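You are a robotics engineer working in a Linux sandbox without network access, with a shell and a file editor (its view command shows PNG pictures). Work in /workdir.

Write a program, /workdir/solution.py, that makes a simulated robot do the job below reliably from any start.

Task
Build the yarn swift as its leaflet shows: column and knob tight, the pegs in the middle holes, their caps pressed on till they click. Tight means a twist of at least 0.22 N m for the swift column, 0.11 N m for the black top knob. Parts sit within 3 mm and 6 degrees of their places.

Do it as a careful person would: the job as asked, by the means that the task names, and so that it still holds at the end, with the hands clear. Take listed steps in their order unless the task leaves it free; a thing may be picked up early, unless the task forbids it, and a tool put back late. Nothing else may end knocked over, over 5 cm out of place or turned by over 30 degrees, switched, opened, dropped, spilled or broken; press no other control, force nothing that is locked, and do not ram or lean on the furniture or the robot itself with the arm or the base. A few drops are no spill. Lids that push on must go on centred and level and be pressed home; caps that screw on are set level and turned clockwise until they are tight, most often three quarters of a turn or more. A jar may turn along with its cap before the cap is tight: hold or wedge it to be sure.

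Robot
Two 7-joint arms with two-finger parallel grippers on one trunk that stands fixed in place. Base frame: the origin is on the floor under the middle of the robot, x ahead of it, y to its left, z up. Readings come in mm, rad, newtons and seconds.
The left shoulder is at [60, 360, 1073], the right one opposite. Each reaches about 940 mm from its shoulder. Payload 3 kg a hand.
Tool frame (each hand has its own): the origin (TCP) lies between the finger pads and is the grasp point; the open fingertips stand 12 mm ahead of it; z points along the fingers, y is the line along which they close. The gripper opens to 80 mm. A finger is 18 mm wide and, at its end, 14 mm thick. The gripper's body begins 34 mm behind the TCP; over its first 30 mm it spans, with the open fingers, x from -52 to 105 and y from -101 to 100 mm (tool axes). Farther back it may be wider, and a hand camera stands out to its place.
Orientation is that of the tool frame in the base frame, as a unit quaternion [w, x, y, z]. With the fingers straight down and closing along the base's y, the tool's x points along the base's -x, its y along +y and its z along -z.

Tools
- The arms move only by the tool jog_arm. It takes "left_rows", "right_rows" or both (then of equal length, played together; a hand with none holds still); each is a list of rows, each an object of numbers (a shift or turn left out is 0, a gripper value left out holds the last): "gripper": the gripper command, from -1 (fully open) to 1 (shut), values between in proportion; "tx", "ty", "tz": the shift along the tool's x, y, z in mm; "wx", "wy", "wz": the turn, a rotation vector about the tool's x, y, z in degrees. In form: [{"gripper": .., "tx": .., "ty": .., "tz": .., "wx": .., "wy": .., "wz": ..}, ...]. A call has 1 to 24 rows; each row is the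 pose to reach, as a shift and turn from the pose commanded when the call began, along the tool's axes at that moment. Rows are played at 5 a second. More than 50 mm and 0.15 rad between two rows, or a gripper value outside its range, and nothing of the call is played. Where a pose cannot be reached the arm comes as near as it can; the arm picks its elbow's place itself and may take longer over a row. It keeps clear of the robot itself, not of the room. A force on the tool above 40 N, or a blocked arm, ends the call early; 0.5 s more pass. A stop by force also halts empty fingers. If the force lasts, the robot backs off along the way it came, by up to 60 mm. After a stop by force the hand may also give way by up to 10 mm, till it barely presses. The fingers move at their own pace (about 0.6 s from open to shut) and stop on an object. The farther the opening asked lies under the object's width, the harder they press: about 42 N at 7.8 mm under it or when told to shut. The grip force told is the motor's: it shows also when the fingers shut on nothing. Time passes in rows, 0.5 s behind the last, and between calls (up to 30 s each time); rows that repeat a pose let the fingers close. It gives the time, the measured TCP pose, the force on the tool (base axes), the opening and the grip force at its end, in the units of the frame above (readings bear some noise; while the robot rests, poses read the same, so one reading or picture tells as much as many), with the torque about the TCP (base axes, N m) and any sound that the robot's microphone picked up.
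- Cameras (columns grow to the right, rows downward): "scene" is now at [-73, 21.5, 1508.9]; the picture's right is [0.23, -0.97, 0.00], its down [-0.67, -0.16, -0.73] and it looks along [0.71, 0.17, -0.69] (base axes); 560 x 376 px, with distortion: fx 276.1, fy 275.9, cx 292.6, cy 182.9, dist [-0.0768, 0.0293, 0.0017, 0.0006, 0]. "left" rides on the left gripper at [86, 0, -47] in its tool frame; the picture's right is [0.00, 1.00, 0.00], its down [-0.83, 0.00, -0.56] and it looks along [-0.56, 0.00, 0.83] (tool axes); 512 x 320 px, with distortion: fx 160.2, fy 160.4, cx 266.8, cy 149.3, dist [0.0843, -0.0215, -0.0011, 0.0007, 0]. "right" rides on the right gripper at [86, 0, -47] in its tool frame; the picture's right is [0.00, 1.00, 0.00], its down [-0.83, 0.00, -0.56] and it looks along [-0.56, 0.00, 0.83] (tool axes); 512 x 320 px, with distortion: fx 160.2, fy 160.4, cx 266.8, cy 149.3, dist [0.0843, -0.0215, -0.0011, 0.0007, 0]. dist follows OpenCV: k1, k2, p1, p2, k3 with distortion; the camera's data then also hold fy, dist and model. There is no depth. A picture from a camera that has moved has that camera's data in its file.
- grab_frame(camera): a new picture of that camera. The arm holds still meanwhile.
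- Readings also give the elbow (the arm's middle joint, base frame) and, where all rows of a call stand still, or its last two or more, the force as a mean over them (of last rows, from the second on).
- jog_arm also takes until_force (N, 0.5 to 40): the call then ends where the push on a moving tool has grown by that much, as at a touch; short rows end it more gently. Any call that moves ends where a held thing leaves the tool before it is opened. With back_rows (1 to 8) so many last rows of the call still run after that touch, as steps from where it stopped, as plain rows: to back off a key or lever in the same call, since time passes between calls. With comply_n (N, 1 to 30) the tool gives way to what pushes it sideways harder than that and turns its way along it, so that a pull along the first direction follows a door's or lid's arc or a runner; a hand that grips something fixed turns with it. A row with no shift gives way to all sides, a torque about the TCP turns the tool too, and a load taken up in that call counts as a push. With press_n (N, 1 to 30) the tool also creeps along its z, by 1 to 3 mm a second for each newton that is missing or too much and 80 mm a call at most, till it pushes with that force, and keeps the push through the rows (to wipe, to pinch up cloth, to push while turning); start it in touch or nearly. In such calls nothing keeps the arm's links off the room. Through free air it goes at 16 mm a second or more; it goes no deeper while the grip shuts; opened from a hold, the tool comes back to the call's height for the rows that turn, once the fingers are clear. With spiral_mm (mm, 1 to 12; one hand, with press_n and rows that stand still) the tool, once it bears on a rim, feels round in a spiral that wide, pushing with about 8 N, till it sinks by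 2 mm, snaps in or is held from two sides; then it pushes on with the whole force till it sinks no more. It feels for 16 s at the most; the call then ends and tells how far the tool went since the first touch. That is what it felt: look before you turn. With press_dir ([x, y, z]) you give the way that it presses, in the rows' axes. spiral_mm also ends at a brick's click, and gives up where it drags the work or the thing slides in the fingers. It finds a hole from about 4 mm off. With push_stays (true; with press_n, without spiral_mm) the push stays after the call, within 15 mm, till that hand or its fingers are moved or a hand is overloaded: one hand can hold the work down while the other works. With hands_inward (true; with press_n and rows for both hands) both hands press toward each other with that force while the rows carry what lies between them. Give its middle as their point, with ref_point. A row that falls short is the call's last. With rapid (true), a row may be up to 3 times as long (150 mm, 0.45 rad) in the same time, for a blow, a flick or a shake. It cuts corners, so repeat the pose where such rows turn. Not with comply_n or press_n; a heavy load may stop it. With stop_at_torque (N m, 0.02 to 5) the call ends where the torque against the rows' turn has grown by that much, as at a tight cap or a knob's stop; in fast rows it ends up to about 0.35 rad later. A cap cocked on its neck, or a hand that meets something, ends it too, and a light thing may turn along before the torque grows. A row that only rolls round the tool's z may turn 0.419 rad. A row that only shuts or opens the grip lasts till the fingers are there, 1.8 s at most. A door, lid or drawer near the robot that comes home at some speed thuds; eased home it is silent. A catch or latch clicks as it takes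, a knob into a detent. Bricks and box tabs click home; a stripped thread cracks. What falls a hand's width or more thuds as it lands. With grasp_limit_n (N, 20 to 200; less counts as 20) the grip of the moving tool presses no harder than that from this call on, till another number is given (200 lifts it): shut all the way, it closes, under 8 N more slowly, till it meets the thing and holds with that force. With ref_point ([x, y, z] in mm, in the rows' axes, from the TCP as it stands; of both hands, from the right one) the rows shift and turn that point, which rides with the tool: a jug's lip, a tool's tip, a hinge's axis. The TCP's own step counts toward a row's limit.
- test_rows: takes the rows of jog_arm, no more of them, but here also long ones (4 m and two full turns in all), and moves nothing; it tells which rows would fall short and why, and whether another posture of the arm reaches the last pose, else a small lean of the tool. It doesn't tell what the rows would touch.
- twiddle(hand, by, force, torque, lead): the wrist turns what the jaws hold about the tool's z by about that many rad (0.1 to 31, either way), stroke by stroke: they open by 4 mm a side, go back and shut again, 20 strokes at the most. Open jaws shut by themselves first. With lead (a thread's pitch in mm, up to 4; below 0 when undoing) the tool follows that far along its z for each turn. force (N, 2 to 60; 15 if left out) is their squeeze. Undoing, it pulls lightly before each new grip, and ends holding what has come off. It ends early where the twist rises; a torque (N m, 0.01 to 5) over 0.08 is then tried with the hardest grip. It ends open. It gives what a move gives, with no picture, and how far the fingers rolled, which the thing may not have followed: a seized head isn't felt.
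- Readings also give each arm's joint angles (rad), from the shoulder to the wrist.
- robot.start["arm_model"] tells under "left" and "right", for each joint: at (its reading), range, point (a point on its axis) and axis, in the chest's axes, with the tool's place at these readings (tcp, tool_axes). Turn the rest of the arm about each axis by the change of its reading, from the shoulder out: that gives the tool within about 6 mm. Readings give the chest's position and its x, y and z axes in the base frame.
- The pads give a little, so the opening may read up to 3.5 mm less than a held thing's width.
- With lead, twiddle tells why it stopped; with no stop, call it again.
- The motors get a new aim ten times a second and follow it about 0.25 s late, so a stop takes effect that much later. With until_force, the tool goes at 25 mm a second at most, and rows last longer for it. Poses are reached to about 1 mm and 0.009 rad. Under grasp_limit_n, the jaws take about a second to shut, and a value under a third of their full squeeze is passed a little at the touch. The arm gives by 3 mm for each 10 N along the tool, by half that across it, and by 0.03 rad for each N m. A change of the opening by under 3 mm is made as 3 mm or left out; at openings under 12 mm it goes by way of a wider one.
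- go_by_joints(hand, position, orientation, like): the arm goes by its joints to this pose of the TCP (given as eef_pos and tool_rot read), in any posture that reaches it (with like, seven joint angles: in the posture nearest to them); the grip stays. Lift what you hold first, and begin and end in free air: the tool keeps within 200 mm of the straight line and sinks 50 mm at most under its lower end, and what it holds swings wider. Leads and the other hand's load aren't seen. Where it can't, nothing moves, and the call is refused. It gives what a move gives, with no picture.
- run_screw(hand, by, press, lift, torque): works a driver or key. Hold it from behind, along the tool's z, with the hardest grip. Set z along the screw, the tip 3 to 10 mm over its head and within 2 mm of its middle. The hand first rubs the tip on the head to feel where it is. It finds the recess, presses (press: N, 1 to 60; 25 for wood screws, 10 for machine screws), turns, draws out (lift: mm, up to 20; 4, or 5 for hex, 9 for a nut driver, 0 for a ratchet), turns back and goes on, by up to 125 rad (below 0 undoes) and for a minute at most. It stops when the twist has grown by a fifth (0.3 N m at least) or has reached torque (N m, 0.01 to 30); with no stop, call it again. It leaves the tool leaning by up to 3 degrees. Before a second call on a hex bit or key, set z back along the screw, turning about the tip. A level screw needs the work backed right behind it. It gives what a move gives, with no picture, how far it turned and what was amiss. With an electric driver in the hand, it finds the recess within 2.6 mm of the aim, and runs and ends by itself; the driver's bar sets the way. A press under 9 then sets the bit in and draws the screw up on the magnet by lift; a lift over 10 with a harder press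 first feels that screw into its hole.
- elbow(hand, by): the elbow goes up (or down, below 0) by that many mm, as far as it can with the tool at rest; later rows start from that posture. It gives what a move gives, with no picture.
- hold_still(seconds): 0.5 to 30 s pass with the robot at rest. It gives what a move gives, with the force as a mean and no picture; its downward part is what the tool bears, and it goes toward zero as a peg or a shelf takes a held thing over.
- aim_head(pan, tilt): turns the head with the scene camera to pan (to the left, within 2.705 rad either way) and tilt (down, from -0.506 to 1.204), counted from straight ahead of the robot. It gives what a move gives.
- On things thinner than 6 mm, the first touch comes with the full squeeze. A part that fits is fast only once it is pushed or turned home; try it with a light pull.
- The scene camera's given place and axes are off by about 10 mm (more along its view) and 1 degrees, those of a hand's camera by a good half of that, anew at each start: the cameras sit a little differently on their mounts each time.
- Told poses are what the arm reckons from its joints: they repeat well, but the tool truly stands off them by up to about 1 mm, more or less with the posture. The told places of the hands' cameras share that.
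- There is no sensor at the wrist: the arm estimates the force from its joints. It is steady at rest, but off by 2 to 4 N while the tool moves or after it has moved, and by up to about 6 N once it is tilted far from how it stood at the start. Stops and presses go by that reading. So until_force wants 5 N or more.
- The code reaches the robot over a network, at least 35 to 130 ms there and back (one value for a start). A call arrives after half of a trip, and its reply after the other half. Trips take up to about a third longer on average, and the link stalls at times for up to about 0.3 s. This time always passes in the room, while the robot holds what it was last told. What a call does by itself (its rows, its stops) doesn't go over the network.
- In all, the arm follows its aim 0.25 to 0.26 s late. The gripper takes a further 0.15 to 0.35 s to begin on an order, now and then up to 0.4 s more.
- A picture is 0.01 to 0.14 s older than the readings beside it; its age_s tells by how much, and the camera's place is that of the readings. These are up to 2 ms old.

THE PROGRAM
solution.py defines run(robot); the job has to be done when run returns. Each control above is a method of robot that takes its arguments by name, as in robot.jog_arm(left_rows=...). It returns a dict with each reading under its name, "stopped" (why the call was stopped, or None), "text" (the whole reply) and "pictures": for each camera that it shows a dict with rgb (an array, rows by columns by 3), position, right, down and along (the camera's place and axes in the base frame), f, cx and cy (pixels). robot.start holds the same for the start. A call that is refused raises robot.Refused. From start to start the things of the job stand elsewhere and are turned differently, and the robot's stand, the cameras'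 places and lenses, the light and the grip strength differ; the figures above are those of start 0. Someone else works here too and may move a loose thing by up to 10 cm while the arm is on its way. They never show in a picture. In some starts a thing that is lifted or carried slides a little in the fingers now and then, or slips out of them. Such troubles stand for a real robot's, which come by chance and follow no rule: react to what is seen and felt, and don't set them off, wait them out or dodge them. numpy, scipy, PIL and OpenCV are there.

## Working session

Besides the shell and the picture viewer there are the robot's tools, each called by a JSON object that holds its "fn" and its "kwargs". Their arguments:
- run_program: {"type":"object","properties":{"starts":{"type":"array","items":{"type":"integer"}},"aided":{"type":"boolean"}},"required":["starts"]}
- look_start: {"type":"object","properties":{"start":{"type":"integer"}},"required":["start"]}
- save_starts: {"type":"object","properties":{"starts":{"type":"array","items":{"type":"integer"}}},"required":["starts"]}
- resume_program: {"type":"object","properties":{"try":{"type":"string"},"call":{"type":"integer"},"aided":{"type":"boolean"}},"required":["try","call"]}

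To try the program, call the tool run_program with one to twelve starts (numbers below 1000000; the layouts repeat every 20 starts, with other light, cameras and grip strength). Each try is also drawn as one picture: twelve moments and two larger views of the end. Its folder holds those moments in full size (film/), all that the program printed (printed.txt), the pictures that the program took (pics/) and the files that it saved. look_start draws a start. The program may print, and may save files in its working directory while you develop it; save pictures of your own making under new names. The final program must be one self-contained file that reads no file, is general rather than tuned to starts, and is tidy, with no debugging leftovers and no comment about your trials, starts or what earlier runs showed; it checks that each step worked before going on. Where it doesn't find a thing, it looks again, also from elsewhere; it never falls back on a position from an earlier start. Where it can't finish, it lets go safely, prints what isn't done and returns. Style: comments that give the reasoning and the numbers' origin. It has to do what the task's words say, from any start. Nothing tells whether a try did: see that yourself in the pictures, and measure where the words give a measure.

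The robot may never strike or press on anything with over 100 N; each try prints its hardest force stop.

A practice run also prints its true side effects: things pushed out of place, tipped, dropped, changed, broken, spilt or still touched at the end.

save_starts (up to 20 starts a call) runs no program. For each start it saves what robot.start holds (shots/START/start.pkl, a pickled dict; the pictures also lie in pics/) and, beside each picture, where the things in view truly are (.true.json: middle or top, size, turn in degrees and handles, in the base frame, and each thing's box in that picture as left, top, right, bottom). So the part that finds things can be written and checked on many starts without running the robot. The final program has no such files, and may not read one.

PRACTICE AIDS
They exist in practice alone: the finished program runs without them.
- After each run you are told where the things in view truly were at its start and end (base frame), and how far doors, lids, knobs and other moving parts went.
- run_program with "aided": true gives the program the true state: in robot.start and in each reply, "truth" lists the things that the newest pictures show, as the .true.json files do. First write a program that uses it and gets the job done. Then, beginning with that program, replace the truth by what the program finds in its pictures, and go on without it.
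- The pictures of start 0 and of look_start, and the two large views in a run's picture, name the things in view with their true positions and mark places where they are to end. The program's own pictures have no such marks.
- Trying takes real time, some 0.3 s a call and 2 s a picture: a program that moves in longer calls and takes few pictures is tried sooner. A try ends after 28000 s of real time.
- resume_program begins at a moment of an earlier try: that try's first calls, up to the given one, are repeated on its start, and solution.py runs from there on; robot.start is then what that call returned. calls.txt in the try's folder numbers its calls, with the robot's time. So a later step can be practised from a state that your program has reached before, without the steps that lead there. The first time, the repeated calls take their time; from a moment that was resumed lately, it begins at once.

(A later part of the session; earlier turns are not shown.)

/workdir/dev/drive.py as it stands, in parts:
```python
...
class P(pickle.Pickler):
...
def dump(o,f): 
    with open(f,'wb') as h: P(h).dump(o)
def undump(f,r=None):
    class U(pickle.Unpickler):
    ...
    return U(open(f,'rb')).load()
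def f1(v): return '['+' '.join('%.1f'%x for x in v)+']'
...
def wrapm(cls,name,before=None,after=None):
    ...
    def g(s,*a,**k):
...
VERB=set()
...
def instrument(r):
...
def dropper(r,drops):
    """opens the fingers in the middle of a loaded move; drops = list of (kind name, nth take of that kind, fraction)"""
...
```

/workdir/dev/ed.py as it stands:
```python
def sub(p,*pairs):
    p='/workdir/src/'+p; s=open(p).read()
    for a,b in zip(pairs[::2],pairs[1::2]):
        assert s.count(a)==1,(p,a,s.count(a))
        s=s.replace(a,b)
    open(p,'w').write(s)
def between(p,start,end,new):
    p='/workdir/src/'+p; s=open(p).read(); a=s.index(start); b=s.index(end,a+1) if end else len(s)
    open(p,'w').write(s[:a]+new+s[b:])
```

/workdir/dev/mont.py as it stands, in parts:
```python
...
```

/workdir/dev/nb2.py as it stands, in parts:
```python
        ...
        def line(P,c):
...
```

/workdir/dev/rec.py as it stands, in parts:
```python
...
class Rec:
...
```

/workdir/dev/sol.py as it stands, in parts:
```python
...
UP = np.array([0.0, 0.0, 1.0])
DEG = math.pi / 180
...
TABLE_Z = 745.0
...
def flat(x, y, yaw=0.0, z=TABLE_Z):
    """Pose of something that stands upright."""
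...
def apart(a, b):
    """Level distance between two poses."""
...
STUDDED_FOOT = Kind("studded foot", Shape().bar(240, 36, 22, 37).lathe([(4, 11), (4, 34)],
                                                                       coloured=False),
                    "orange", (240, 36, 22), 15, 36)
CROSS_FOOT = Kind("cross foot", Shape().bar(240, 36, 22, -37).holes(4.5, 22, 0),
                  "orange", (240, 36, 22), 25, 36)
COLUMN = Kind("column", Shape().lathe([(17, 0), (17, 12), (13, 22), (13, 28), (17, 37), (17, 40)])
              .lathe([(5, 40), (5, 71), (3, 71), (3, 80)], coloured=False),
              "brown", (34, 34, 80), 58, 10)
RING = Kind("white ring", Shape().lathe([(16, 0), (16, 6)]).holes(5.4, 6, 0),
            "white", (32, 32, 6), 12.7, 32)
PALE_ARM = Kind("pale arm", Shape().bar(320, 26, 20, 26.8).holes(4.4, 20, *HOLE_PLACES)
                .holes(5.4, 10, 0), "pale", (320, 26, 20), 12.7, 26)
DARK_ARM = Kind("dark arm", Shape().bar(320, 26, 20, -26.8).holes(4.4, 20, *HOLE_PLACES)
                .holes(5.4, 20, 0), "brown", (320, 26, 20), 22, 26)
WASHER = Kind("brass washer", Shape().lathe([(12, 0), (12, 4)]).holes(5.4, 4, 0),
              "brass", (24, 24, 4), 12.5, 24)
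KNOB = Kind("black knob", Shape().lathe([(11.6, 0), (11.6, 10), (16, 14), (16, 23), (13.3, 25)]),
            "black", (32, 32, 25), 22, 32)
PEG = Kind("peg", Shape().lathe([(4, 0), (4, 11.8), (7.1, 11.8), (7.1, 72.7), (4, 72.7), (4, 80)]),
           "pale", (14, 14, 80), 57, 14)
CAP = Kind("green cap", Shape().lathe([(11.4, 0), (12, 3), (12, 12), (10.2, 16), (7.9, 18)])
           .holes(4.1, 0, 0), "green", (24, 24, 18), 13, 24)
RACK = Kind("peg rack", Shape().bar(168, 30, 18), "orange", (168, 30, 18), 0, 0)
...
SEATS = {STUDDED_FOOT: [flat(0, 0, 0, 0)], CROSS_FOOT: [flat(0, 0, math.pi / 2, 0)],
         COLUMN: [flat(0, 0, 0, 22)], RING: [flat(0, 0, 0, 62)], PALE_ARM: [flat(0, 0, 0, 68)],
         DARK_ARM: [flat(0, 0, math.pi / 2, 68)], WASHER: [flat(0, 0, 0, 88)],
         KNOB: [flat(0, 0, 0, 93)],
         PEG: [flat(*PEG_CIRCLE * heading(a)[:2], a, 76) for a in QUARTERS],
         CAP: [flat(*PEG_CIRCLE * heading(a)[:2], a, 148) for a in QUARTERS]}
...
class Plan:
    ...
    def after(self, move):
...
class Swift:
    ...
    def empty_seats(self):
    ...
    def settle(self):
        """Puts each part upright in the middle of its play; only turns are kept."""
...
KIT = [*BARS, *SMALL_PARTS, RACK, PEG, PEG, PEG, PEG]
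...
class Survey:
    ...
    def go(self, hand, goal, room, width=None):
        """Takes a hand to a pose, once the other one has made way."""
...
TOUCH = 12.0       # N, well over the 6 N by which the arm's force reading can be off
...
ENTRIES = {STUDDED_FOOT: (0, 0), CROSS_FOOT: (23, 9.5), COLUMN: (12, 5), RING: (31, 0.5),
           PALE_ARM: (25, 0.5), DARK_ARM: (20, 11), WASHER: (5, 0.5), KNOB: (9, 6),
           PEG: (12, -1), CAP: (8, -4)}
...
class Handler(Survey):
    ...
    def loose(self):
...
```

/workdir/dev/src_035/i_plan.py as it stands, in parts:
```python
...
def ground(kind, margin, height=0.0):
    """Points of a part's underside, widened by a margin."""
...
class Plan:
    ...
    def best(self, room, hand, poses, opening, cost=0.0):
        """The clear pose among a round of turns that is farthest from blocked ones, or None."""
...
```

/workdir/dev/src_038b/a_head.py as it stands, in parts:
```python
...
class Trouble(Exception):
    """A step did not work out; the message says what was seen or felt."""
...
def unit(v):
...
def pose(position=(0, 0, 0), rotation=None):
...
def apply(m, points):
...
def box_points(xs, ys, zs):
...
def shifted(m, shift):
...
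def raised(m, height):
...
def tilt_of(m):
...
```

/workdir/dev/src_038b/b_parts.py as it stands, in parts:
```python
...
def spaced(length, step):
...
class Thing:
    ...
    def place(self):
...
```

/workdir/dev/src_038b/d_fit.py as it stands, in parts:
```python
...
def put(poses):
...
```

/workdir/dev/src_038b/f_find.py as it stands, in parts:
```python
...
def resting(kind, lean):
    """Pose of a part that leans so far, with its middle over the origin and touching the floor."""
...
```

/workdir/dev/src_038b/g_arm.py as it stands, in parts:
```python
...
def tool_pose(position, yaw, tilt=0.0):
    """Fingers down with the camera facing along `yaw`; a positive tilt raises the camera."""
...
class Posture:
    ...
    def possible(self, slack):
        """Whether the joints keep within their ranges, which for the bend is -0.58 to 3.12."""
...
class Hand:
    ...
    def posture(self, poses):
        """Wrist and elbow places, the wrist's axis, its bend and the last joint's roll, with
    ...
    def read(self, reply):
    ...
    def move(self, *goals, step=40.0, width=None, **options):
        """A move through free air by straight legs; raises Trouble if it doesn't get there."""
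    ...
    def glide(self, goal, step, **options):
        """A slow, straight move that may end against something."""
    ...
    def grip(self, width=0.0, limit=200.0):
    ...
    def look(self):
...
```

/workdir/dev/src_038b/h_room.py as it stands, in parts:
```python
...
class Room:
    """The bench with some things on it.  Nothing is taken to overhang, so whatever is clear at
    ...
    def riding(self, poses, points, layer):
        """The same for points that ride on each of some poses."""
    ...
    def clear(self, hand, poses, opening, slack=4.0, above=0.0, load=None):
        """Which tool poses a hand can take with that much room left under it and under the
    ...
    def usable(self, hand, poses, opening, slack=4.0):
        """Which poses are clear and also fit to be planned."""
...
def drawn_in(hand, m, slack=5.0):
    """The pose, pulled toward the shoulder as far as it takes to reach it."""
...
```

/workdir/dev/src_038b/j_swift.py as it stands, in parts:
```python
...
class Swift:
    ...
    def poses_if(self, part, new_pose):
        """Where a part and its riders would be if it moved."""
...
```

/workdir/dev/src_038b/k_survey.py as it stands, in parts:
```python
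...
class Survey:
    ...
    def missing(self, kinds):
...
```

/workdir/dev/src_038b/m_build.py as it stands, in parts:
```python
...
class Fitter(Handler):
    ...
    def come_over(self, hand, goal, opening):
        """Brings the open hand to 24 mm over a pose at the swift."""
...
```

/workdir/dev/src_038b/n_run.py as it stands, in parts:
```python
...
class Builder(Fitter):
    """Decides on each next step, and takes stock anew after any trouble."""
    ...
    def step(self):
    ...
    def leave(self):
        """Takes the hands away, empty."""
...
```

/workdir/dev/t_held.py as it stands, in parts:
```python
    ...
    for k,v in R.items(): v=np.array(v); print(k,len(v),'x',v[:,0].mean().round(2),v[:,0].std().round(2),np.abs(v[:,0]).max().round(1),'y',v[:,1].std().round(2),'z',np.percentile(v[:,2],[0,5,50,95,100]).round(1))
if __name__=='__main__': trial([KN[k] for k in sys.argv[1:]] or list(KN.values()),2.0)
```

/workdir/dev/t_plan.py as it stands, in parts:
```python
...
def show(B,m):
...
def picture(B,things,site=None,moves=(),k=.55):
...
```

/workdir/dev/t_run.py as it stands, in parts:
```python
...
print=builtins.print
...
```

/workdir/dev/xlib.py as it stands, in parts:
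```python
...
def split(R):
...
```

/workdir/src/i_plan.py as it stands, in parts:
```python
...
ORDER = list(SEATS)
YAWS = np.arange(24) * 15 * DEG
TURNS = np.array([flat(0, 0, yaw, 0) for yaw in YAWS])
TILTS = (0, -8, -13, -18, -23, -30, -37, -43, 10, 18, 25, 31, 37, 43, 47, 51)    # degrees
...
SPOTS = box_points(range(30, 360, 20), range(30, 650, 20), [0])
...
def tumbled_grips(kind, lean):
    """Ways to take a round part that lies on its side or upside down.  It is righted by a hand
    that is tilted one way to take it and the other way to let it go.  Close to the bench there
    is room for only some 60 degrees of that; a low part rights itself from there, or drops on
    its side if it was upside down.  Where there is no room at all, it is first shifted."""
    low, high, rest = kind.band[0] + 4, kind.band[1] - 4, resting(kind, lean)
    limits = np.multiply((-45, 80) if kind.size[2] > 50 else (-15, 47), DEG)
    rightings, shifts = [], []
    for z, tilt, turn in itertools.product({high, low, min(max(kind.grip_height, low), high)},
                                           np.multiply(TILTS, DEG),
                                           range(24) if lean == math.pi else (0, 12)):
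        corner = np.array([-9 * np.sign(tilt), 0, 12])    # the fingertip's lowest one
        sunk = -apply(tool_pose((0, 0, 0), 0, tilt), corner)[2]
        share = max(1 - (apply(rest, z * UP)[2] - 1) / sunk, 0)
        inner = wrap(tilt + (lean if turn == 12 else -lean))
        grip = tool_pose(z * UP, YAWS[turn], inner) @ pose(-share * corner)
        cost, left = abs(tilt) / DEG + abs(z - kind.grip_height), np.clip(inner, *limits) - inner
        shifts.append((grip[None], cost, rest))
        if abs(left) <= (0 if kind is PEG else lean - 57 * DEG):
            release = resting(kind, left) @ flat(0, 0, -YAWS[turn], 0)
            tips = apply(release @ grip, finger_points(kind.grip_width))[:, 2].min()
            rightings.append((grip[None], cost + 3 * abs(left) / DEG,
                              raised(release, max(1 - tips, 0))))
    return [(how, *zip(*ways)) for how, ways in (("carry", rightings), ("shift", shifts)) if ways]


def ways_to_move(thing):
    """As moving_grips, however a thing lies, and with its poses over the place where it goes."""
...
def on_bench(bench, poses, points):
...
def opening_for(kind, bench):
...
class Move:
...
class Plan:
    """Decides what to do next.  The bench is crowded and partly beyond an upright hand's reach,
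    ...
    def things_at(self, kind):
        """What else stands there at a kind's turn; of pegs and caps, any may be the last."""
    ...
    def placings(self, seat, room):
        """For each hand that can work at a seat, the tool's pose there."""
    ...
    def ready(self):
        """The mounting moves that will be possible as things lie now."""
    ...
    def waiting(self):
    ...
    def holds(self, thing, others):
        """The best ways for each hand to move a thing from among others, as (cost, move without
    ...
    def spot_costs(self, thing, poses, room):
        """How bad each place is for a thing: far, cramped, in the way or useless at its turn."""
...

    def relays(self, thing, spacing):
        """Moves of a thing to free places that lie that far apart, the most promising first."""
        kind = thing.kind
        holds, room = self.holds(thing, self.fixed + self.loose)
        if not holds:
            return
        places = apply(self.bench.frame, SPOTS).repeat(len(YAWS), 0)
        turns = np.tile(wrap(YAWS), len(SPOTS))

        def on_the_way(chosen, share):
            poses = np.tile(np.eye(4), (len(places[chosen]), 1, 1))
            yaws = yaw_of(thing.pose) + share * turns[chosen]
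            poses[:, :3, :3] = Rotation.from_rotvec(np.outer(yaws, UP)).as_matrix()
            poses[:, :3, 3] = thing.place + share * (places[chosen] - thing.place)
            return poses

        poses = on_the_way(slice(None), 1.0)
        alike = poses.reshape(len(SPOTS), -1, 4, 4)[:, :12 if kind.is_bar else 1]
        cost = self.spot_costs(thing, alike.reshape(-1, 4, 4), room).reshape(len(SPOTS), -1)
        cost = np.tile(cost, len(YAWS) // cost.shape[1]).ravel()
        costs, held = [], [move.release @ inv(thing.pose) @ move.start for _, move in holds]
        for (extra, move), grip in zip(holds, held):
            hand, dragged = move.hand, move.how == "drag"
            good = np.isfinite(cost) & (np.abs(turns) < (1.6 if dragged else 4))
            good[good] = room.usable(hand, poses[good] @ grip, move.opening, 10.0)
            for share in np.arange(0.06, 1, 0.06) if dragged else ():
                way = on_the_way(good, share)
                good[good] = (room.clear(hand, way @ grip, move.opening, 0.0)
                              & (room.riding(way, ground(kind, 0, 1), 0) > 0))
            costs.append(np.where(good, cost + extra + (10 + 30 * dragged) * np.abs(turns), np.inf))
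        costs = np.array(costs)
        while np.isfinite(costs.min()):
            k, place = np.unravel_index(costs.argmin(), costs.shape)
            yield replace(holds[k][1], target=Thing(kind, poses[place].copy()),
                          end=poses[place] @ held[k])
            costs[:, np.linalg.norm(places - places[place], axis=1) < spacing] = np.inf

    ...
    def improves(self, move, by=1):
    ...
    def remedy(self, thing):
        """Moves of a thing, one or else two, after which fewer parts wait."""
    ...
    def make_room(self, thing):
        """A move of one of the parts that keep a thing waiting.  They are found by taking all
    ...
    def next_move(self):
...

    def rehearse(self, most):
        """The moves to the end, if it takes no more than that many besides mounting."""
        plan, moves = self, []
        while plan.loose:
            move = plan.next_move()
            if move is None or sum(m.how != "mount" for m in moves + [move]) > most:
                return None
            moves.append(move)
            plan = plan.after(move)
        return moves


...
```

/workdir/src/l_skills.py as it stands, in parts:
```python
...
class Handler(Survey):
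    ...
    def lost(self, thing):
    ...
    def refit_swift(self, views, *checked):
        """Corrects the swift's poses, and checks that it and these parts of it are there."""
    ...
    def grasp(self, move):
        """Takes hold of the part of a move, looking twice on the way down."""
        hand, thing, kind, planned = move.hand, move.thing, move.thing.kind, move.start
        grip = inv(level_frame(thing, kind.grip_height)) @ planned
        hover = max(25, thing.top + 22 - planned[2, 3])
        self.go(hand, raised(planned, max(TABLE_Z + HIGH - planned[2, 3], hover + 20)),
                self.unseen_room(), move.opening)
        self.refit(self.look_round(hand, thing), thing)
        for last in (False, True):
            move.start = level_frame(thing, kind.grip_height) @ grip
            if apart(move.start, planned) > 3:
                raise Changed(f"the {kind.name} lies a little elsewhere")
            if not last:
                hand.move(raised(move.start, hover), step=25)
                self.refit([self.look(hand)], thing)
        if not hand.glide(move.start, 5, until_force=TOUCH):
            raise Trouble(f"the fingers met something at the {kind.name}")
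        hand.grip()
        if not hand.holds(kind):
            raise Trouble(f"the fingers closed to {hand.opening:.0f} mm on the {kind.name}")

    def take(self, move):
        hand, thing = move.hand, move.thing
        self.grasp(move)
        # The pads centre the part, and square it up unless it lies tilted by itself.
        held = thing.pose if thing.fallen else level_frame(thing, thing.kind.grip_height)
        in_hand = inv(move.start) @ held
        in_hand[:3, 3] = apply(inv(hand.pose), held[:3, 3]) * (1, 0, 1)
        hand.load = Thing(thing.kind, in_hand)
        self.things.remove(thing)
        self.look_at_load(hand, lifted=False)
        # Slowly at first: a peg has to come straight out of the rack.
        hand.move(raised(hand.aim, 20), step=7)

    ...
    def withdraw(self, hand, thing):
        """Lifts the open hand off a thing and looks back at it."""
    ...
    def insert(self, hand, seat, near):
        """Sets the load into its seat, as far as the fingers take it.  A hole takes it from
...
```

```bash
cd /workdir/dev; cat > /tmp/e2.py <<'EOF'
from ed import *
sub('i_plan.py',
'''    def relays(self, thing, spacing):
''','''    def lying_costs(self, thing, poses, room):
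        """The same for a tumbled part that is only shifted: it may roll a little, and has to be
        righted from there."""
        kind, lean = thing.kind, tilt_of(thing.pose)
        points, cost = ground(kind, kind.size[2] / 2 + 8, 1, 3), np.full(len(poses), np.inf)
        free = (room.riding(poses, points, 1) > 0) & on_bench(self.bench, poses, 1.5 * points)
        rightings = np.vstack(tumbled_grips(kind, lean)[0][1])
        rightings = resting(kind, lean) @ rightings[::math.ceil(len(rightings) / 8)]
        tools = (poses[free, None] @ rightings).reshape(-1, 4, 4)
        ways = sum(room.usable(hand, tools, opening_for(kind, self.bench) + 8, 20.0)
                   for hand in self.hands).reshape(-1, len(rightings)).mean(1)
        cost[free] = np.where(ways > 0, 400 - 100 * ways, np.inf)
        return cost + np.linalg.norm(poses[:, :3, 3] - thing.place, axis=1) / 4

    def relays(self, thing, spacing):
''',
'''        cost = self.spot_costs(thing, alike.reshape(-1, 4, 4), room).reshape(len(SPOTS), -1)
        cost = np.tile(cost, len(YAWS) // cost.shape[1]).ravel()
''','''        upright = self.spot_costs(thing, alike.reshape(-1, 4, 4), room).reshape(len(SPOTS), -1)
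        upright = np.tile(upright, len(YAWS) // upright.shape[1]).ravel()
        lying = functools.cache(lambda: self.lying_costs(thing, poses, room))
''',
'''            hand, dragged = move.hand, move.how == "drag"
''','''            hand, dragged = move.hand, move.how == "drag"
            cost = lying() if move.how == "shift" else upright
''',
'''            yield replace(holds[k][1], target=Thing(kind, poses[place].copy()),
                          end=poses[place] @ held[k])
''','''            move = replace(holds[k][1], end=poses[place] @ held[k])
            move.target = Thing(kind, poses[place].copy())
            if move.how == "shift":
                move.target.pose, move.release = poses[place] @ move.release, np.eye(4)
            yield move
''',
'''    def rehearse(self, most):
''','''    def with_swift_shifted(self, shift):
        def moved(thing):
            return Thing(thing.kind, shifted(thing.pose, shift), thing.present)

        fixed = [thing if thing.kind is RACK else moved(thing) for thing in self.fixed]
        return Plan(self.bench, self.hands, fixed, self.loose, list(map(moved, self.seats)))

    def lift(self):
        """A move of the whole swift, by its knob or its spindle, to the nearest place where the
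        work can go on.  That frees a part that has dropped close to it."""
        built = [thing for thing in self.fixed if thing.kind is not RACK]
        handle = next((t for kind in (KNOB, COLUMN) for t in built if t.kind is kind), None)
        if handle is None:
            return None
        under = max(t.top for t in built if t.kind in (CROSS_FOOT, RING, PALE_ARM, WASHER))
        height = max(handle.kind.grip_height, under + 13 - handle.place[2])
        tools = handle.pose @ TURNS @ tool_pose((0, 0, height), 0)
        shifts = apply(self.bench.frame, SPOTS[::2]) - built[0].place
        feet, arms = (np.vstack([apply(bar.pose, ground(bar.kind, 8, 1)) for bar in bars])
                      for bars in (built[:2], [t for t in built + self.seats if t.kind in ORDER[4:6]]))
        room, rated = Room(self.bench, self.loose + [t for t in self.fixed if t not in built]), []
        for shift in shifts:
            way = np.array([pose(f * shift + LIFT * UP) for f in np.linspace(0, 1, 12)] + [pose(shift)])
            if (on_bench(self.bench, way[-1:], feet)[0]
                    and room.riding(way, np.vstack([feet, arms]), 1).min() > 0):
                plan = self.with_swift_shifted(shift)
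                stuck = sum(not plan.holds(t, plan.fixed + plan.loose)[0] for t in plan.waiting())
                rated.append((stuck + len(plan.waiting()) + np.linalg.norm(shift) / 1000, shift, plan))
        here = Room(self.bench, [t for t in self.fixed + self.loose if t is not handle])
        for _, shift, plan in sorted(rated, key=lambda item: item[0])[:8]:
            there = Room(self.bench, [t for t in plan.fixed + plan.loose if t.kind is not handle.kind])
            for hand in self.hands if plan.next_move() else ():
                blocked = ~(there.usable(hand, shifted(tools, shift), WIDE)
                            & hand.posture(shifted(tools, shift + LIFT * UP)).possible(4))
                start = here.best(hand, tools, WIDE, 100 * blocked)
                ...
        return None

    def rehearse(self, most):
''')
EOF
echo
```

```text
(no output)
```

```bash
cd /workdir/dev; python3 - <<'EOF'
s=open('/tmp/e2.py').read()
a=s.index("'''    def rehearse(self, most):\n''','''    def with_swift_shifted")
s=s[:a]+"""'''    def rehearse(self, most):
''','''    def places_for(self, built):
        \"\"\"Shifts by which the swift could be carried off, each with the plan after it.\"\"\"
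        bars = np.vstack([apply(bar.pose, ground(bar.kind, 8, 1))
                          for bar in built + self.seats if bar.kind.is_bar])
        feet, rack = bars[bars[:, 2] < TABLE_Z + 20], [t for t in self.fixed if t not in built]
        room = Room(self.bench, rack + self.loose)
        for shift in (apply(self.bench.frame, SPOTS) - feet.mean(0)) * (1, 1, 0):
            way = np.array([pose(shift)] + [pose(f * shift + LIFT * UP) for f in spaced(1, 0.1)])
            if on_bench(self.bench, way[:1], feet)[0] and room.riding(way, bars, 1).min() > 0:
                fixed, seats = ([Thing(t.kind, way[0] @ t.pose, t.present) for t in things]
                                for things in (built, self.seats))
                yield shift, Plan(self.bench, self.hands, rack + fixed, self.loose, seats)

    def burden(self):
        \"\"\"How many parts wait, counting twice those that no hand can take.\"\"\"
        return sum(1 + (not self.holds(t, self.fixed + self.loose)[0]) for t in self.waiting())

    def lift(self):
        \"\"\"A move of the whole swift, by its knob or its spindle, to a near place where the work
        can go on.  That frees a part that has dropped close to it.\"\"\"
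        built = [thing for thing in self.fixed if thing.kind is not RACK]
        handles = [thing for kind in (KNOB, COLUMN) for thing in built if thing.kind is kind]
        if not handles:
            return None
        handle, under = handles[0], max(t.top for t in built if t.kind.size[1] > t.kind.size[2] * 1.29)
        height = max(handle.kind.grip_height, under + 13 - handle.place[2])
        tools = handle.pose @ TURNS @ tool_pose((0, 0, height), 0)
        here = Room(self.bench, self.fixed + self.loose)
        for shift, plan in sorted(self.places_for(built), key=lambda place: (
                place[1].burden(), np.linalg.norm(place[0])))[:8]:
            there = Room(self.bench, plan.fixed + plan.loose)
            for hand in self.hands if plan.next_move() else ():
                fits = tools[there.usable(hand, shifted(tools, shift), WIDE, 20.0)]
                start = here.best(hand, fits, WIDE) if len(fits) else None
                if start is not None:
                    return Move(hand, handle, None, WIDE, start, shifted(start, shift), "lift")
        return None

    def rehearse(self, most):
''')
sub('i_plan.py','''        handle, under = handles[0], max(t.top for t in built if t.kind.size[1] > t.kind.size[2] * 1.29)
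        height = max(handle.kind.grip_height, under + 13 - handle.place[2])
''','''        # The fingertips stay just over the highest part that the spindle carries.
        handle, flats = handles[0], (CROSS_FOOT, RING, PALE_ARM, WASHER)
        height = max(handle.kind.grip_height,
                     max(t.top for t in built if t.kind in flats) + 13 - handle.place[2])
''','''SPOTS = box_points(range(30, 360, 20), range(30, 650, 20), [0])
''','''SPOTS = box_points(range(30, 360, 20), range(30, 650, 20), [0])
WIDE = 44.0    # an opening that clears the column's and the knob's rims by 5 a side
LIFT = 40.0    # takes the swift's feet over any part that lies on the bench
''')
sub('m_build.py','''WIDE = 44.0            # an opening that clears the column's and the knob's rims by 5 a side
''','','''    def mount(self, move):
''','''    def lift(self, move):
        \"\"\"Carries the whole swift over the loose parts to another place.\"\"\"
        hand, handle, foot = move.hand, move.thing, self.swift.foot
        self.come_over(hand, move.start, WIDE)
        self.refit_swift([self.look(hand)])
        start = shifted(move.start, (handle.place - move.start[:3, 3]) * (1, 1, 0))
        hand.move(start, step=5, until_force=TOUCH)
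        hand.grip()
        if not 3 < hand.opening < handle.kind.grip_width + 2:    # the spindle's thread is 6 wide
            raise Trouble(f"the fingers closed to {hand.opening:.0f} mm on the {handle.kind.name}")
        try:
            hand.move(raised(start, LIFT), raised(move.end, LIFT), step=12)
        finally:
            hand.glide(raised(hand.aim, start[2, 3] - hand.aim[2, 3]), 4, until_force=TOUCH)
            hand.grip(WIDE)
            put(self.swift.poses_if(foot, shifted(foot.pose, (hand.aim - start)[:3, 3])))
        self.refit_swift(self.withdraw(hand, handle))

    def mount(self, move):
''')
sub('n_run.py','''        for _ in range(2):
            move = Plan(self.bench, self.hands, fixed, loose, seats).next_move()
            if move:
                return move
            for hand in self.hands:
                hand.mishaps.clear()
        raise Trouble(f"no hand can get the {seats[0].kind.name} to its seat")
''','''        plan = Plan(self.bench, self.hands, fixed, loose, seats)
        # Often a fresh look is enough, so the swift is only moved if that didn't help.
        move = plan.next_move() or (plan.lift() if self.stuck else None)
        self.stuck = move is None
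        if self.stuck:
            for hand in self.hands:
                hand.mishaps.clear()
            raise Trouble(f"no hand can get the {seats[0].kind.name} to its seat")
        return move
''','''            {"mount": self.mount, "carry": self.carry, "drag": self.drag}[move.how](move)
''','''            {"mount": self.mount, "carry": self.carry, "shift": self.carry, "drag": self.drag,
             "lift": self.lift}[move.how](move)
''','''        self.straightened = []   # pegs, once for each time
''','''        self.stuck = False       # whether the last plan found no move
        self.straightened = []   # pegs, once for each time
''')
"""
open('/tmp/e2.py','w').write(s)
EOF
python3 - < /tmp/e2.py; ./build.sh; python3 lint.py; grep -n "def put" -A4 ../src/d_fit.py; ls ../runs/038_start179 | head -50 | tr '\n' ' '; grep -E "^#" ../runs/038_start179/out.txt | cut -c1-70
```

```text
undefined ['self']
unused []
unused methods []
unknown attrs set()
135:def put(poses):
136-    for thing, m in poses.items():
137-        thing.pose = m
138-
139-
calls.txt film film.png log.pkl out.txt pics printed.txt solution.py state_0.pkl state_117.pkl state_138.pkl state_157.pkl state_177.pkl state_186.pkl state_209.pkl state_313.pkl state_337.pkl state_35.pkl state_360.pkl state_381.pkl state_388.pkl state_409.pkl state_430.pkl state_49.pkl state_528.pkl state_549.pkl state_569.pkl state_590.pkl state_611.pkl state_655.pkl state_662.pkl state_68.pkl state_689.pkl state_695.pkl state_721.pkl state_748.pkl state_88.pkl state_99.pkl #35 t=67 l drag cross foot t0 184,204>130,230
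#49 t=122 r carry column t43 438,74>249,50
#68 t=150 l carry pale arm t0 197,523>190,529
#88 t=178 l drag dark arm t0 301,612>309,609
#99 t=195 l carry brass washer t0 93,417>90,509
#117 t=220 r carry green cap t0 32,344>50,69
#138 t=251 l mount studded foot t0 165,365>134,340
#157 t=279 l mount cross foot t0 129,231>135,340
#177 t=307 finish cross foot
#186 t=319 l mount column t0 249,49>135,339
#209 t=358 finish column
#313 t=484 l mount white ring t0 271,266>139,339
#337 t=517 l mount pale arm t0 190,529>139,339
#360 t=548 l mount dark arm t0 309,609>140,339
#381 t=580 finish dark arm
#388 t=590 l mount brass washer t0 90,510>140,339
#409 t=619 r mount black knob t0 372,56>139,339
#430 t=657 finish black knob
#528 t=786 l mount peg t0 237,118>46,405
#549 t=824 l mount peg t1 197,114>81,239
#569 t=853 l mount peg t1 155,111>240,280
#590 t=883 l mount peg t1 113,107>200,436
#611 t=914 l mount green cap t0 310,137>41,396
#655 t=981 finish peg
#662 t=995 l mount green cap t0 315,89>81,239
#689 t=1034 finish peg
#695 t=1045 l mount green cap t0 146,42>240,279
#721 t=1080 l mount green cap t0 49,69>200,436
```

```bash
cd /workdir/dev; cat > t_cov.py <<'EOF'
# offline: can the planner finish after a part has dropped at a random place?
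from t_run import *
import re
def cases():
    for d in sorted(glob.glob('/workdir/runs/038_start*')):
        for l in open(d+'/out.txt'):
            m=re.match(r'#(\d+) t=\d+ (l|r) (mount|carry) (.*) t-?\d+ (-?\d+),(-?\d+)>(-?\d+),(-?\d+)',l)
            if m and os.path.exists(f'{d}/state_{m[1]}.pkl'): yield d,int(m[1]),m[4],np.array([int(x) for x in m.groups()[4:]]).reshape(2,2)
def make(seed,kinds):
    rng=np.random.default_rng(seed); C=[c for c in cases() if c[2].split()[-1] in kinds]
    d,n,name,ab=C[rng.integers(len(C))]; B=undump(f'{d}/state_{n}.pkl')[0]; B.swift.settle(); fr=B.bench.frame
    t=min((t for t in B.loose() if t.kind.name==name),key=lambda t:math.dist(apply(inv(fr),t.place)[:2],ab[0])); k=t.kind
    B.things.remove(t); room=Room(B.bench.tight,[x for x in B.things if x.place[2]<TABLE_Z+30])
    while 1:
        D=np.linalg.norm(ab[1]-ab[0])+1; p=ab[0]+(ab[1]-ab[0])*min(rng.uniform(0,200)/D,1)+rng.normal(0,35,2)
        lean=rng.choice({PEG:[90],CAP:[0,90,180],KNOB:[0,90,180],COLUMN:[0,90,90]}.get(k,[0]))*DEG
        m=fr@flat(*p,rng.uniform(0,6.28),0)@resting(k,lean); P=apply(m,k.shape.points[::7]); P[:,2]=TABLE_Z+1
        if room.riding(np.eye(4)[None],P,0)[0]>0 and on_bench(B.bench,np.eye(4)[None],P)[0] and p[0]<365: break
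    t=Thing(k,m); B.things.append(t); loose=B.loose()
    return B,t,Plan(B.bench,B.hands,[x for x in B.things if x not in loose],loose,B.swift.empty_seats()),'%s/%d %s l%d @%d,%d r%d'%(d[-3:],n,name[-6:],lean/DEG,*p,apart(m,B.swift.foot.pose))
def play(B,plan):
    out=[]
    while plan.loose and len(out)<45:
        m=plan.next_move() or plan.lift()
        if m is None: return False,out,plan
        if m.how=='lift':
            s=pose((m.end-m.start)[:3,3]); mv=lambda T:[t if t.kind is RACK else Thing(t.kind,s@t.pose,t.present) for t in T]
            plan=Plan(plan.bench,plan.hands,mv(plan.fixed),plan.loose,mv(plan.seats)); out.append('LIFT%d'%np.linalg.norm(s[:3,3])); continue
        out.append('.' if m.how=='mount' else m.how[0].upper() if m.thing.fallen else m.how[0]); plan=plan.after(m)
    return not plan.loose,out,plan
if __name__=='__main__':
    for seed in range(int(sys.argv[1]),int(sys.argv[2])):
        B,t,plan,name=make(seed,sys.argv[3].split(',')); t0=time.time(); ok,out,plan=play(B,plan)
        print(seed,'ok  ' if ok else 'FAIL',name,''.join(out),'%.0fs'%(time.time()-t0),flush=True)
        if not ok:
            import t_plan
            im=t_plan.picture(B.bench,[x for x in plan.fixed+plan.loose if tilt_of(x.pose)<.7],None,k=.5); P=lambda p:tuple(((np.array([695,510])-apply(inv(B.bench.frame),p)[[1,0]])*.5).astype(int).tolist())
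            for x in plan.loose:
                if tilt_of(x.pose)>.7: cv2.line(im,P(x.place),P(apply(x.pose,(0,0,x.kind.size[2]))),(255,0,255),int(x.kind.size[0]/2)); cv2.circle(im,P(x.place),2,(0,0,0),-1)
            cv2.putText(im,'%d %s'%(seed,t.kind.name),(5,20),0,.6,(255,255,0),2); cv2.imwrite(f'/workdir/view/c{seed:04d}.png',im[...,::-1])
EOF
sed -i 's/^    def __init__(self, robot):\n        super().__init__(robot)\n        self.move/X/' sol.py
export OMP_NUM_THREADS=1; rm -f ../view/c0*.png; (timeout 560 python3 t_cov.py 0 30 peg > /tmp/a.txt 2>&1 & timeout 560 python3 t_cov.py 100 140 cap > /tmp/b.txt 2>&1; wait); cat /tmp/a.txt /tmp/b.txt | cut -c1-110
```

```text
0 ok   178/638 peg l90 @27,288 r141 .LIFT28SC..... 7s
1 ok   174/847 peg l90 @63,27 r308 C.... 1s
2 ok   178/638 peg l90 @51,275 r151 .LIFT53SC..... 8s
3 ok   178/579 peg l90 @143,190 r134 ...LIFT26C..... 4s
4 ok   177/596 peg l90 @211,239 r112 ..LIFT59SC..... 9s
5 ok   176/595 peg l90 @134,153 r164 .LIFT15SC..... 10s
6 ok   174/565 peg l90 @39,150 r170 SC..... 1s
7 ok   179/549 peg l90 @150,194 r183 .SC...... 1s
8 ok   177/576 peg l90 @78,281 r138 ...LIFT31SCc..... 7s
9 ok   174/543 peg l90 @62,196 r130 .LIFT10SC..... 7s
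10 ok   177/636 peg l90 @73,164 r203 C..... 0s
11 ok   168/610 peg l90 @131,180 r69 ..LIFT74SC..... 9s
12 FAIL 176/555 peg l90 @184,142 r164 ... 8s
13 ok   178/779 peg l90 @223,52 r334 C... 0s
14 ok   168/631 peg l90 @133,76 r177 SC...... 1s
15 ok   179/549 peg l90 @195,163 r207 .SC...... 1s
16 ok   175/664 peg l90 @102,197 r84 ..LIFT49C..... 7s
17 ok   177/596 peg l90 @212,269 r99 ..LIFT87SC..... 7s
18 ok   178/779 peg l90 @177,69 r311 SC... 1s
19 ok   175/727 peg l90 @150,166 r147 LIFT34SC..... 8s
20 ok   178/779 peg l90 @233,58 r352 SC... 1s
21 ok   172/549 peg l90 @59,284 r97 C........ 0s
22 ok   177/636 peg l90 @164,162 r217 SC..... 1s
23 ok   162/718 peg l90 @146,201 r175 SC....... 1s
24 FAIL 174/502 peg l90 @169,190 r98 ... 6s
25 ok   174/910 peg l90 @8,88 r308 C.... 0s
26 ok   178/658 peg l90 @112,198 r153 C..... 0s
27 ok   162/697 peg l90 @60,223 r160 ..SC...... 1s
28 ok   176/595 peg l90 @223,241 r73 .LIFT109C..... 4s
29 ok   179/549 peg l90 @122,181 r190 ..LIFT14SC..... 6s
100 FAIL 177/656 en cap l180 @177,171 r186 ... 73s
101 ok   172/533 en cap l180 @51,336 r122 .......LIFT32C. 18s
102 ok   174/485 en cap l0 @83,451 r179 c........ 0s
103 ok   175/774 en cap l0 @304,53 r284 ... 0s
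104 ok   176/724 en cap l180 @140,189 r110 LIFT31C. 4s
105 FAIL 172/88 en cap l90 @327,227 r216 c.d....d.......... 8s
106 ok   175/774 en cap l180 @330,70 r286 C... 3s
107 ok   162/865 en cap l90 @208,342 r91 LIFT150SC. 5s
108 FAIL 162/225 en cap l180 @250,50 r349 c....cC 40s
109 ok   175/774 en cap l90 @279,90 r235 SC... 2s
110 ok   176/98 en cap l180 @69,176 r139 c.dC....d........... 11s
111 ok   174/585 en cap l0 @247,92 r219 .... 0s
112 FAIL 168/741 en cap l180 @222,169 r141 . 56s
113 ok   172/105 en cap l0 @249,222 r161 c.cd....d........... 6s
114 ok   168/688 en cap l0 @26,210 r132 c.... 0s
115 ok   176/116 en cap l180 @243,134 r198 .d....d..........LIFT11C. 37s
116 ok   171/82 en cap l180 @264,179 r231 .Sccd.C...d........... 33s
117 FAIL 168/85 en cap l90 @306,243 r183 cc 29s
118 ok   172/710 en cap l180 @286,143 r248 SC.. 2s
119 ok   174/76 en cap l180 @212,177 r127 ...............LIFT31C. 31s
120 ok   172/533 en cap l180 @30,274 r165 C........ 1s
121 ok   172/88 en cap l90 @332,143 r274 c.d....d...C........ 4s
122 FAIL 178/688 en cap l180 @231,37 r341 ... 72s
```

```bash
cd /workdir/dev; python3 mont.py /workdir/view/a.png 4 1 0 ../view/c0*.png
```

```text
(no output)
```

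View /workdir/view/a.png

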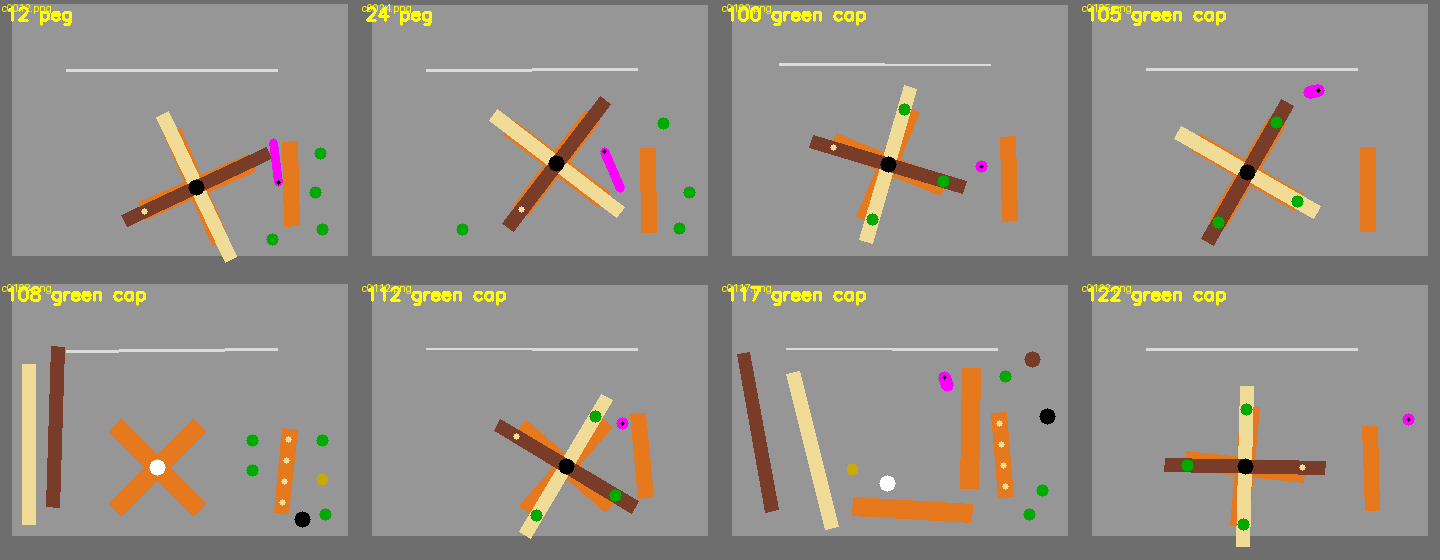

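```bash
cd /workdir/dev; cat > /tmp/d1.py <<'EOF'
from t_cov import *
import t_plan
for seed,k in ((122,'cap'),(100,'cap'),(24,'peg')):
    B,t,plan,name=make(seed,[k]); print(name)
    while 1:
        ms=[m for m in plan.ready() if m.thing.kind is plan.seats[0].kind]
        if not ms: break
        plan=plan.after(ms[0])
    print('waiting',[x.kind.name for x in plan.waiting()],[ (w[0],len(w[1])) for w in ways_to_move(t)])
    H,room=plan.holds(t,plan.fixed+plan.loose); print([(int(c),m.hand.name[0],m.how,round(180-tilt_of(m.start)/DEG)) for c,m in H])
    for m in itertools.islice(plan.relays(t,50),3): print(t_plan.show(B.bench,m),plan.improves(m))
    s=plan.seats[0]; print('placings',list(plan.placings(s,Room(B.bench,plan.things_at(s.kind)))))
    if k=='peg':
        built=[x for x in plan.fixed if x.kind is not RACK]
        print([(tuple(s[:2].astype(int).tolist()),p.burden()) for s,p in plan.places_for(built)])
EOF
OMP_NUM_THREADS=1 python3 - < /tmp/d1.py
```

```text
178/688 en cap l180 @231,37 r341
waiting ['green cap'] [('carry', 432), ('shift', 768)]
[(405, 'l', 'carry', 47), (406, 'l', 'carry', 47), (52, 'l', 'shift', 47), (53, 'l', 'shift', 47), (368, 'r', 'carry', 18), (368, 'r', 'carry', 18), (368, 'r', 'carry', 18), (368, 'r', 'carry', 18), (5, 'r', 'shift', 0), (5, 'r', 'shift', 0), (5, 'r', 'shift', 0), (5, 'r', 'shift', 0)]
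[r shift green t0 231,37>50,50] False
[r shift green t0 231,37>210,50] False
[r shift green t0 231,37>290,49] False
placings [<sol.Hand object at 0x7fbf117c1400>, <sol.Hand object at 0x7fbf1179f390>]
177/656 en cap l180 @177,171 r186
waiting ['green cap'] [('carry', 432), ('shift', 768)]
[(23, 'l', 'shift', 18), (24, 'l', 'shift', 18), (30, 'l', 'shift', 25), (31, 'l', 'shift', 25), (368, 'r', 'carry', 18), (369, 'r', 'carry', 18), (378, 'r', 'carry', 13), (379, 'r', 'carry', 13), (18, 'r', 'shift', 13), (19, 'r', 'shift', 13), (23, 'r', 'shift', 18), (24, 'r', 'shift', 18)]
[r shift green t13 177,171>90,50] False
[r shift green t13 177,171>190,50] False
[r shift green t13 177,171>70,190] False
placings [<sol.Hand object at 0x7fbf1179fb10>]
174/502 peg l90 @169,190 r98
waiting ['peg'] [('carry', 24), ('shift', 96)]
[]
placings [<sol.Hand object at 0x7fbf0d9b43e0>]
[((-52, 8), 2), ((-52, 28), 2), ((-52, 48), 2), ((-52, 68), 2), ((-52, 188), 3), ((-52, 208), 3), ((-32, 8), 2), ((-32, 28), 2), ((-32, 48), 2), ((-32, 68), 2), ((-32, 188), 3), ((-32, 208), 4), ((-32, 228), 3), ((-12, -11), 2), ((-12, 8), 2), ((-12, 28), 2), ((-12, 48), 3), ((-12, 68), 3), ((-12, 88), 3), ((-12, 168), 2), ((-12, 188), 3), ((-12, 208), 3), ((-12, 228), 3), ((-12, 248), 3), ((7, 8), 2), ((7, 28), 2), ((7, 48), 3), ((7, 68), 3), ((7, 88), 3), ((7, 108), 3), ((7, 128), 2), ((7, 148), 2), ((7, 168), 3), ((7, 188), 3), ((7, 208), 3), ((7, 228), 2), ((7, 248), 2), ((27, 28), 3), ((27, 48), 2), ((27, 68), 3), ((27, 88), 3), ((27, 108), 2), ((27, 128), 2), ((27, 148), 3), ((27, 168), 2), ((27, 188), 2), ((27, 208), 3), ((27, 228), 2), ((27, 248), 2)]
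```

```bash
cd /workdir/dev; cat > /tmp/e3.py <<'EOF'
from ed import *
sub('i_plan.py',
'''                                           range(24) if lean == math.pi else (0, 12)):
        corner''','''                                           range(24) if lean == math.pi else (0, 12)):
        corner''',
'''            rightings.append((grip[None], cost + 3 * abs(left) / DEG,
''','''            rightings.append((grip[None], cost + 3 * (abs(left) / DEG % 90),
''',
'''400 - 100 * ways''','''600 - 100 * ways''',
'''    def burden(self):
        """How many parts wait, counting twice those that no hand can take."""
        return sum(1 + (not self.holds(t, self.fixed + self.loose)[0]) for t in self.waiting())
''','''    def burden(self, centre):
        """How many parts wait, weighed by whether a hand can take them and has room to spare."""
        return sum(1 + 3 * (not self.holds(thing, self.fixed + self.loose)[0])
                   + max(1 - math.dist(thing.place, centre) / 260, 0) for thing in self.waiting())
''',
'''        for shift, plan in sorted(self.places_for(built), key=lambda place: (
                place[1].burden(), np.linalg.norm(place[0])))[:8]:
''','''        rated = [(plan.burden(built[0].place + shift) + np.linalg.norm(shift) / 1000, shift, plan)
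                 for shift, plan in self.places_for(built)]
        for _, shift, plan in sorted(rated, key=lambda item: item[0])[:8]:
''',
'''                if move:
                    return move
        return mount
''','''                if move:
                    return move
        rescues = (move for thing in waiting if thing.fallen for move in self.relays(thing, 50))
        return mount or next(rescues, None)
''',
'''    return [(how, *zip(*ways)) for''','''    for yaw, tilt in itertools.product(YAWS[6::12], TILTS if kind.size[2] < 50 else ()):
        # A short one can also be taken by its ends.
        middle = apply(rest, (0, 0, kind.size[2] / 2))
        shifts.append((inv(rest) @ tool_pose(middle + UP * 3.5, yaw, tilt * DEG)[None],
                       30 + abs(tilt), rest))
    return [(how, *zip(*ways)) for''')
sub('l_skills.py','''        in_hand[:3, 3] = apply(inv(hand.pose), held[:3, 3]) * (1, 0, 1)
        hand.load = Thing(thing.kind, in_hand)
''','''        in_hand[:3, 3] = apply(inv(hand.pose), held[:3, 3])
        hand.load = Thing(thing.kind, shifted(in_hand, (0, -Thing(thing.kind, in_hand).middle[1], 0)))
''','''        if not hand.holds(kind):
            raise Trouble(f"the fingers closed to {hand.opening:.0f} mm on the {kind.name}")

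    def take''','''        if not (hand.holds(kind) or thing.fallen and -4 < hand.opening - kind.size[2] < 2):
            raise Trouble(f"the fingers closed to {hand.opening:.0f} mm on the {kind.name}")

    def take''')
sub('l_skills.py','''        hand.load = Thing(thing.kind, shifted(in_hand, (0, -Thing(thing.kind, in_hand).middle[1], 0)))
''','''        in_hand[1, 3] -= Thing(thing.kind, in_hand).middle[1]
        hand.load = Thing(thing.kind, in_hand)
''')
EOF
python3 - < /tmp/e3.py; ./build.sh; export OMP_NUM_THREADS=1; rm -f ../view/c0*.png; (timeout 560 python3 t_cov.py 12 50 peg > /tmp/a.txt 2>&1 & timeout 560 python3 t_cov.py 100 140 cap > /tmp/b.txt 2>&1; wait); cat /tmp/a.txt /tmp/b.txt | cut -c1-110 | sed 's/\.\.*/./g' | awk '{print $1,$2,$(NF-4),$(NF-3),$(NF-2),$(NF-1),$NF}' | paste - - | column -t
```

```text
bash: column: command not found
```

```bash
cd /workdir/dev; cat > cv.sh <<'EOF'
cat /tmp/a.txt /tmp/b.txt | sed 's/\.\.*/./g' | awk '$2=="ok"{printf "%s:%s ",$1,$(NF-1); next}{printf "\n%s\n",$0}' | cut -c1-1500; echo
EOF
chmod +x cv.sh; ./cv.sh; python3 mont.py /workdir/view/a.png 4 1 0 ../view/c0*.png
```

```text
12 FAIL 176/555 peg l90 @184,142 r164 . 9s
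13:C. 14:SC. 15:.SC. 16:.LIFT116C. 17:.LIFT87SC. 18:SC. 19:LIFT116C. 20:SC. 21:C. 22:SC. 23:SC. 24:.LIFT170Cc. 25:C. 26:C. 27:.SC. 28:.LIFT189C. 29:.LIFT72SC. 30:.LIFT107C. 31:.LIFT74SC. 32:C. 33:LIFT125C. 34:.LIFT110C. 35:C. 36:.LIFT43C. 37:.LIFT107C. 
38 FAIL 171/556 peg l90 @180,179 r167 .LIFT30cLIFT79ccccccccccccccccccccccccccccccccccccccccc 238s
39:LIFT112C. 40:.LIFT64C. 41:.LIFT189C. 42:LIFT90C. 43:SC. 44:.LIFT149C. 45:.LIFT152C. 46:SC. 
47 FAIL 168/589 peg l90 @156,169 r125 . 13s

48 FAIL 168/610 peg l90 @168,162 r145 . 13s
49:.SC. 100:C. 101:.LIFT190C. 102:c. 103:. 104:LIFT150C. 105:cSC.d.d. 106:C. 107:LIFT170SC. 
108 FAIL 162/225 en cap l180 @250,50 r349 cSC. 38s
109:SC. 110:cC.d.d. 111:. 112:.LIFT127C. 113:c.cd.d. 114:c. 115:.d.d.SC. 116:SC.ccd.d. 
117 FAIL 168/85 en cap l90 @306,243 r183 cc 28s
118:C. 119:SC. 120:C. 121:c.d.d.C. 122:C. 
123 FAIL 162/225 en cap l180 @327,45 r385 cC. 37s
124:.LIFT91C. 125:C. 126:SC.d.d. 127:. 128:LIFT140C. 129:C. 130:cSC.cd.d. 131:.LIFT128SC. 132:. 133:SC. 134:.LIFT76. 135:C. 136:c. 137:.LIFT73. 138:.LIFT130SC. 139:SC. 
```

```bash
cd /workdir/dev; cat > party.py <<'EOF'
# dev experiment: drop parts on purpose on the way to the site, then let the program recover them
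from drive import *
GROUPS=[[PEG,CAP,KNOB,PALE_ARM],[PEG,CAP,COLUMN,DARK_ARM],[PEG,CAP,CROSS_FOOT,PEG],[CAP,PEG,WASHER,KNOB],[PEG,COLUMN,RING,CAP],[CAP,PEG,STUDDED_FOOT,PEG]]
def mkplan(B):
    B.swift.settle(); loose=B.loose()
    return Plan(B.bench,B.hands,[t for t in B.things if t not in loose],loose,B.swift.empty_seats())
def party(robot):
    s=int(os.getcwd().split('start')[-1]); rng=np.random.default_rng(s)
    r=Rec(robot); VERB.update(('fit',)); instrument(r); drops=[]; dropper(r,drops); B=Builder(r); B.step(); n={}; lost=[]
    wrapm(Builder,'take',after=lambda B,o,m:n.__setitem__(m.thing.kind.name,n.get(m.thing.kind.name,0)+1))
    for kind in GROUPS[s%len(GROUPS)]:
        plan=mkplan(B); H=[(c,m) for t in B.loose() if t.kind is kind and not t.fallen for c,m in plan.holds(t,B.things)[0] if m.how=='carry']
        if not H: print('PARTY no hold for',kind.name); continue
        m=min(H,key=lambda x:x[0]+rng.uniform(0,5))[1]; h=m.hand; p0=m.thing.place.copy(); m.target=m.thing; m.end=m.start; B.move=m
        try:
            B.take(m); seat=next(x for x in B.swift.parts if x.kind is kind)
            d=(seat.place-p0)*(1,1,0); d=unit(d)*np.clip(np.linalg.norm(d),120,260)
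            goal=drawn_in(h,shifted(m.start,d+UP*(SEATS[kind][0][2,3]+ENTRIES[kind][0]+34)),20)
            drops.append((kind.name,n[kind.name],rng.uniform(0,.7))); B.go(h,goal,B.room()); print('PARTY not dropped'); drops.clear()
        except Trouble as e: print('PARTY',kind.name,'from',f1(apply(inv(B.bench.frame),p0)),'hand at',f1(apply(inv(B.bench.frame),h.pose[:3,3])),e); drops.clear()
        B.unsure=True; skip=0
        for _ in range(12):
            try:
                if B.unsure or B.forgotten: B.step(); continue
                F=[t for t in B.loose() if t.fallen and not any(apart(t.pose,x)<15 for x in lost)]
                if not F: break
                plan=mkplan(B); mv=(plan.remedy(F[0]) or [plan.make_room(F[0]) or next(plan.relays(F[0],50),None)])[0]
                if mv is None: print('PARTY NO WAY',F[0].kind.name); dump((B,r.n),'noway_%d.pkl'%r.n); lost.append(F[0].pose); continue
                dump((B,r.n),'state_%d.pkl'%r.n); B.make(mv)
            except Trouble as e: print('#%d TROUBLE'%r.n,e); B.unsure=True
        print('PARTY done',kind.name,'missing',[k.name for k in B.missing(KIT)],'fallen',[t.kind.name for t in B.loose() if t.fallen])
        if B.missing(KIT): break
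    B.leave(); print('END #%d t=%.0f cpu %.0f'%(r.n,r.last['time_s'],time.process_time()))
EOF
cat > ../solution.py <<'EOF'
import sys
sys.path.insert(0,'/workdir/dev')
from party import party
def run(robot): party(robot)
EOF
python3 -c "import party"
```

```text
(no output)
```

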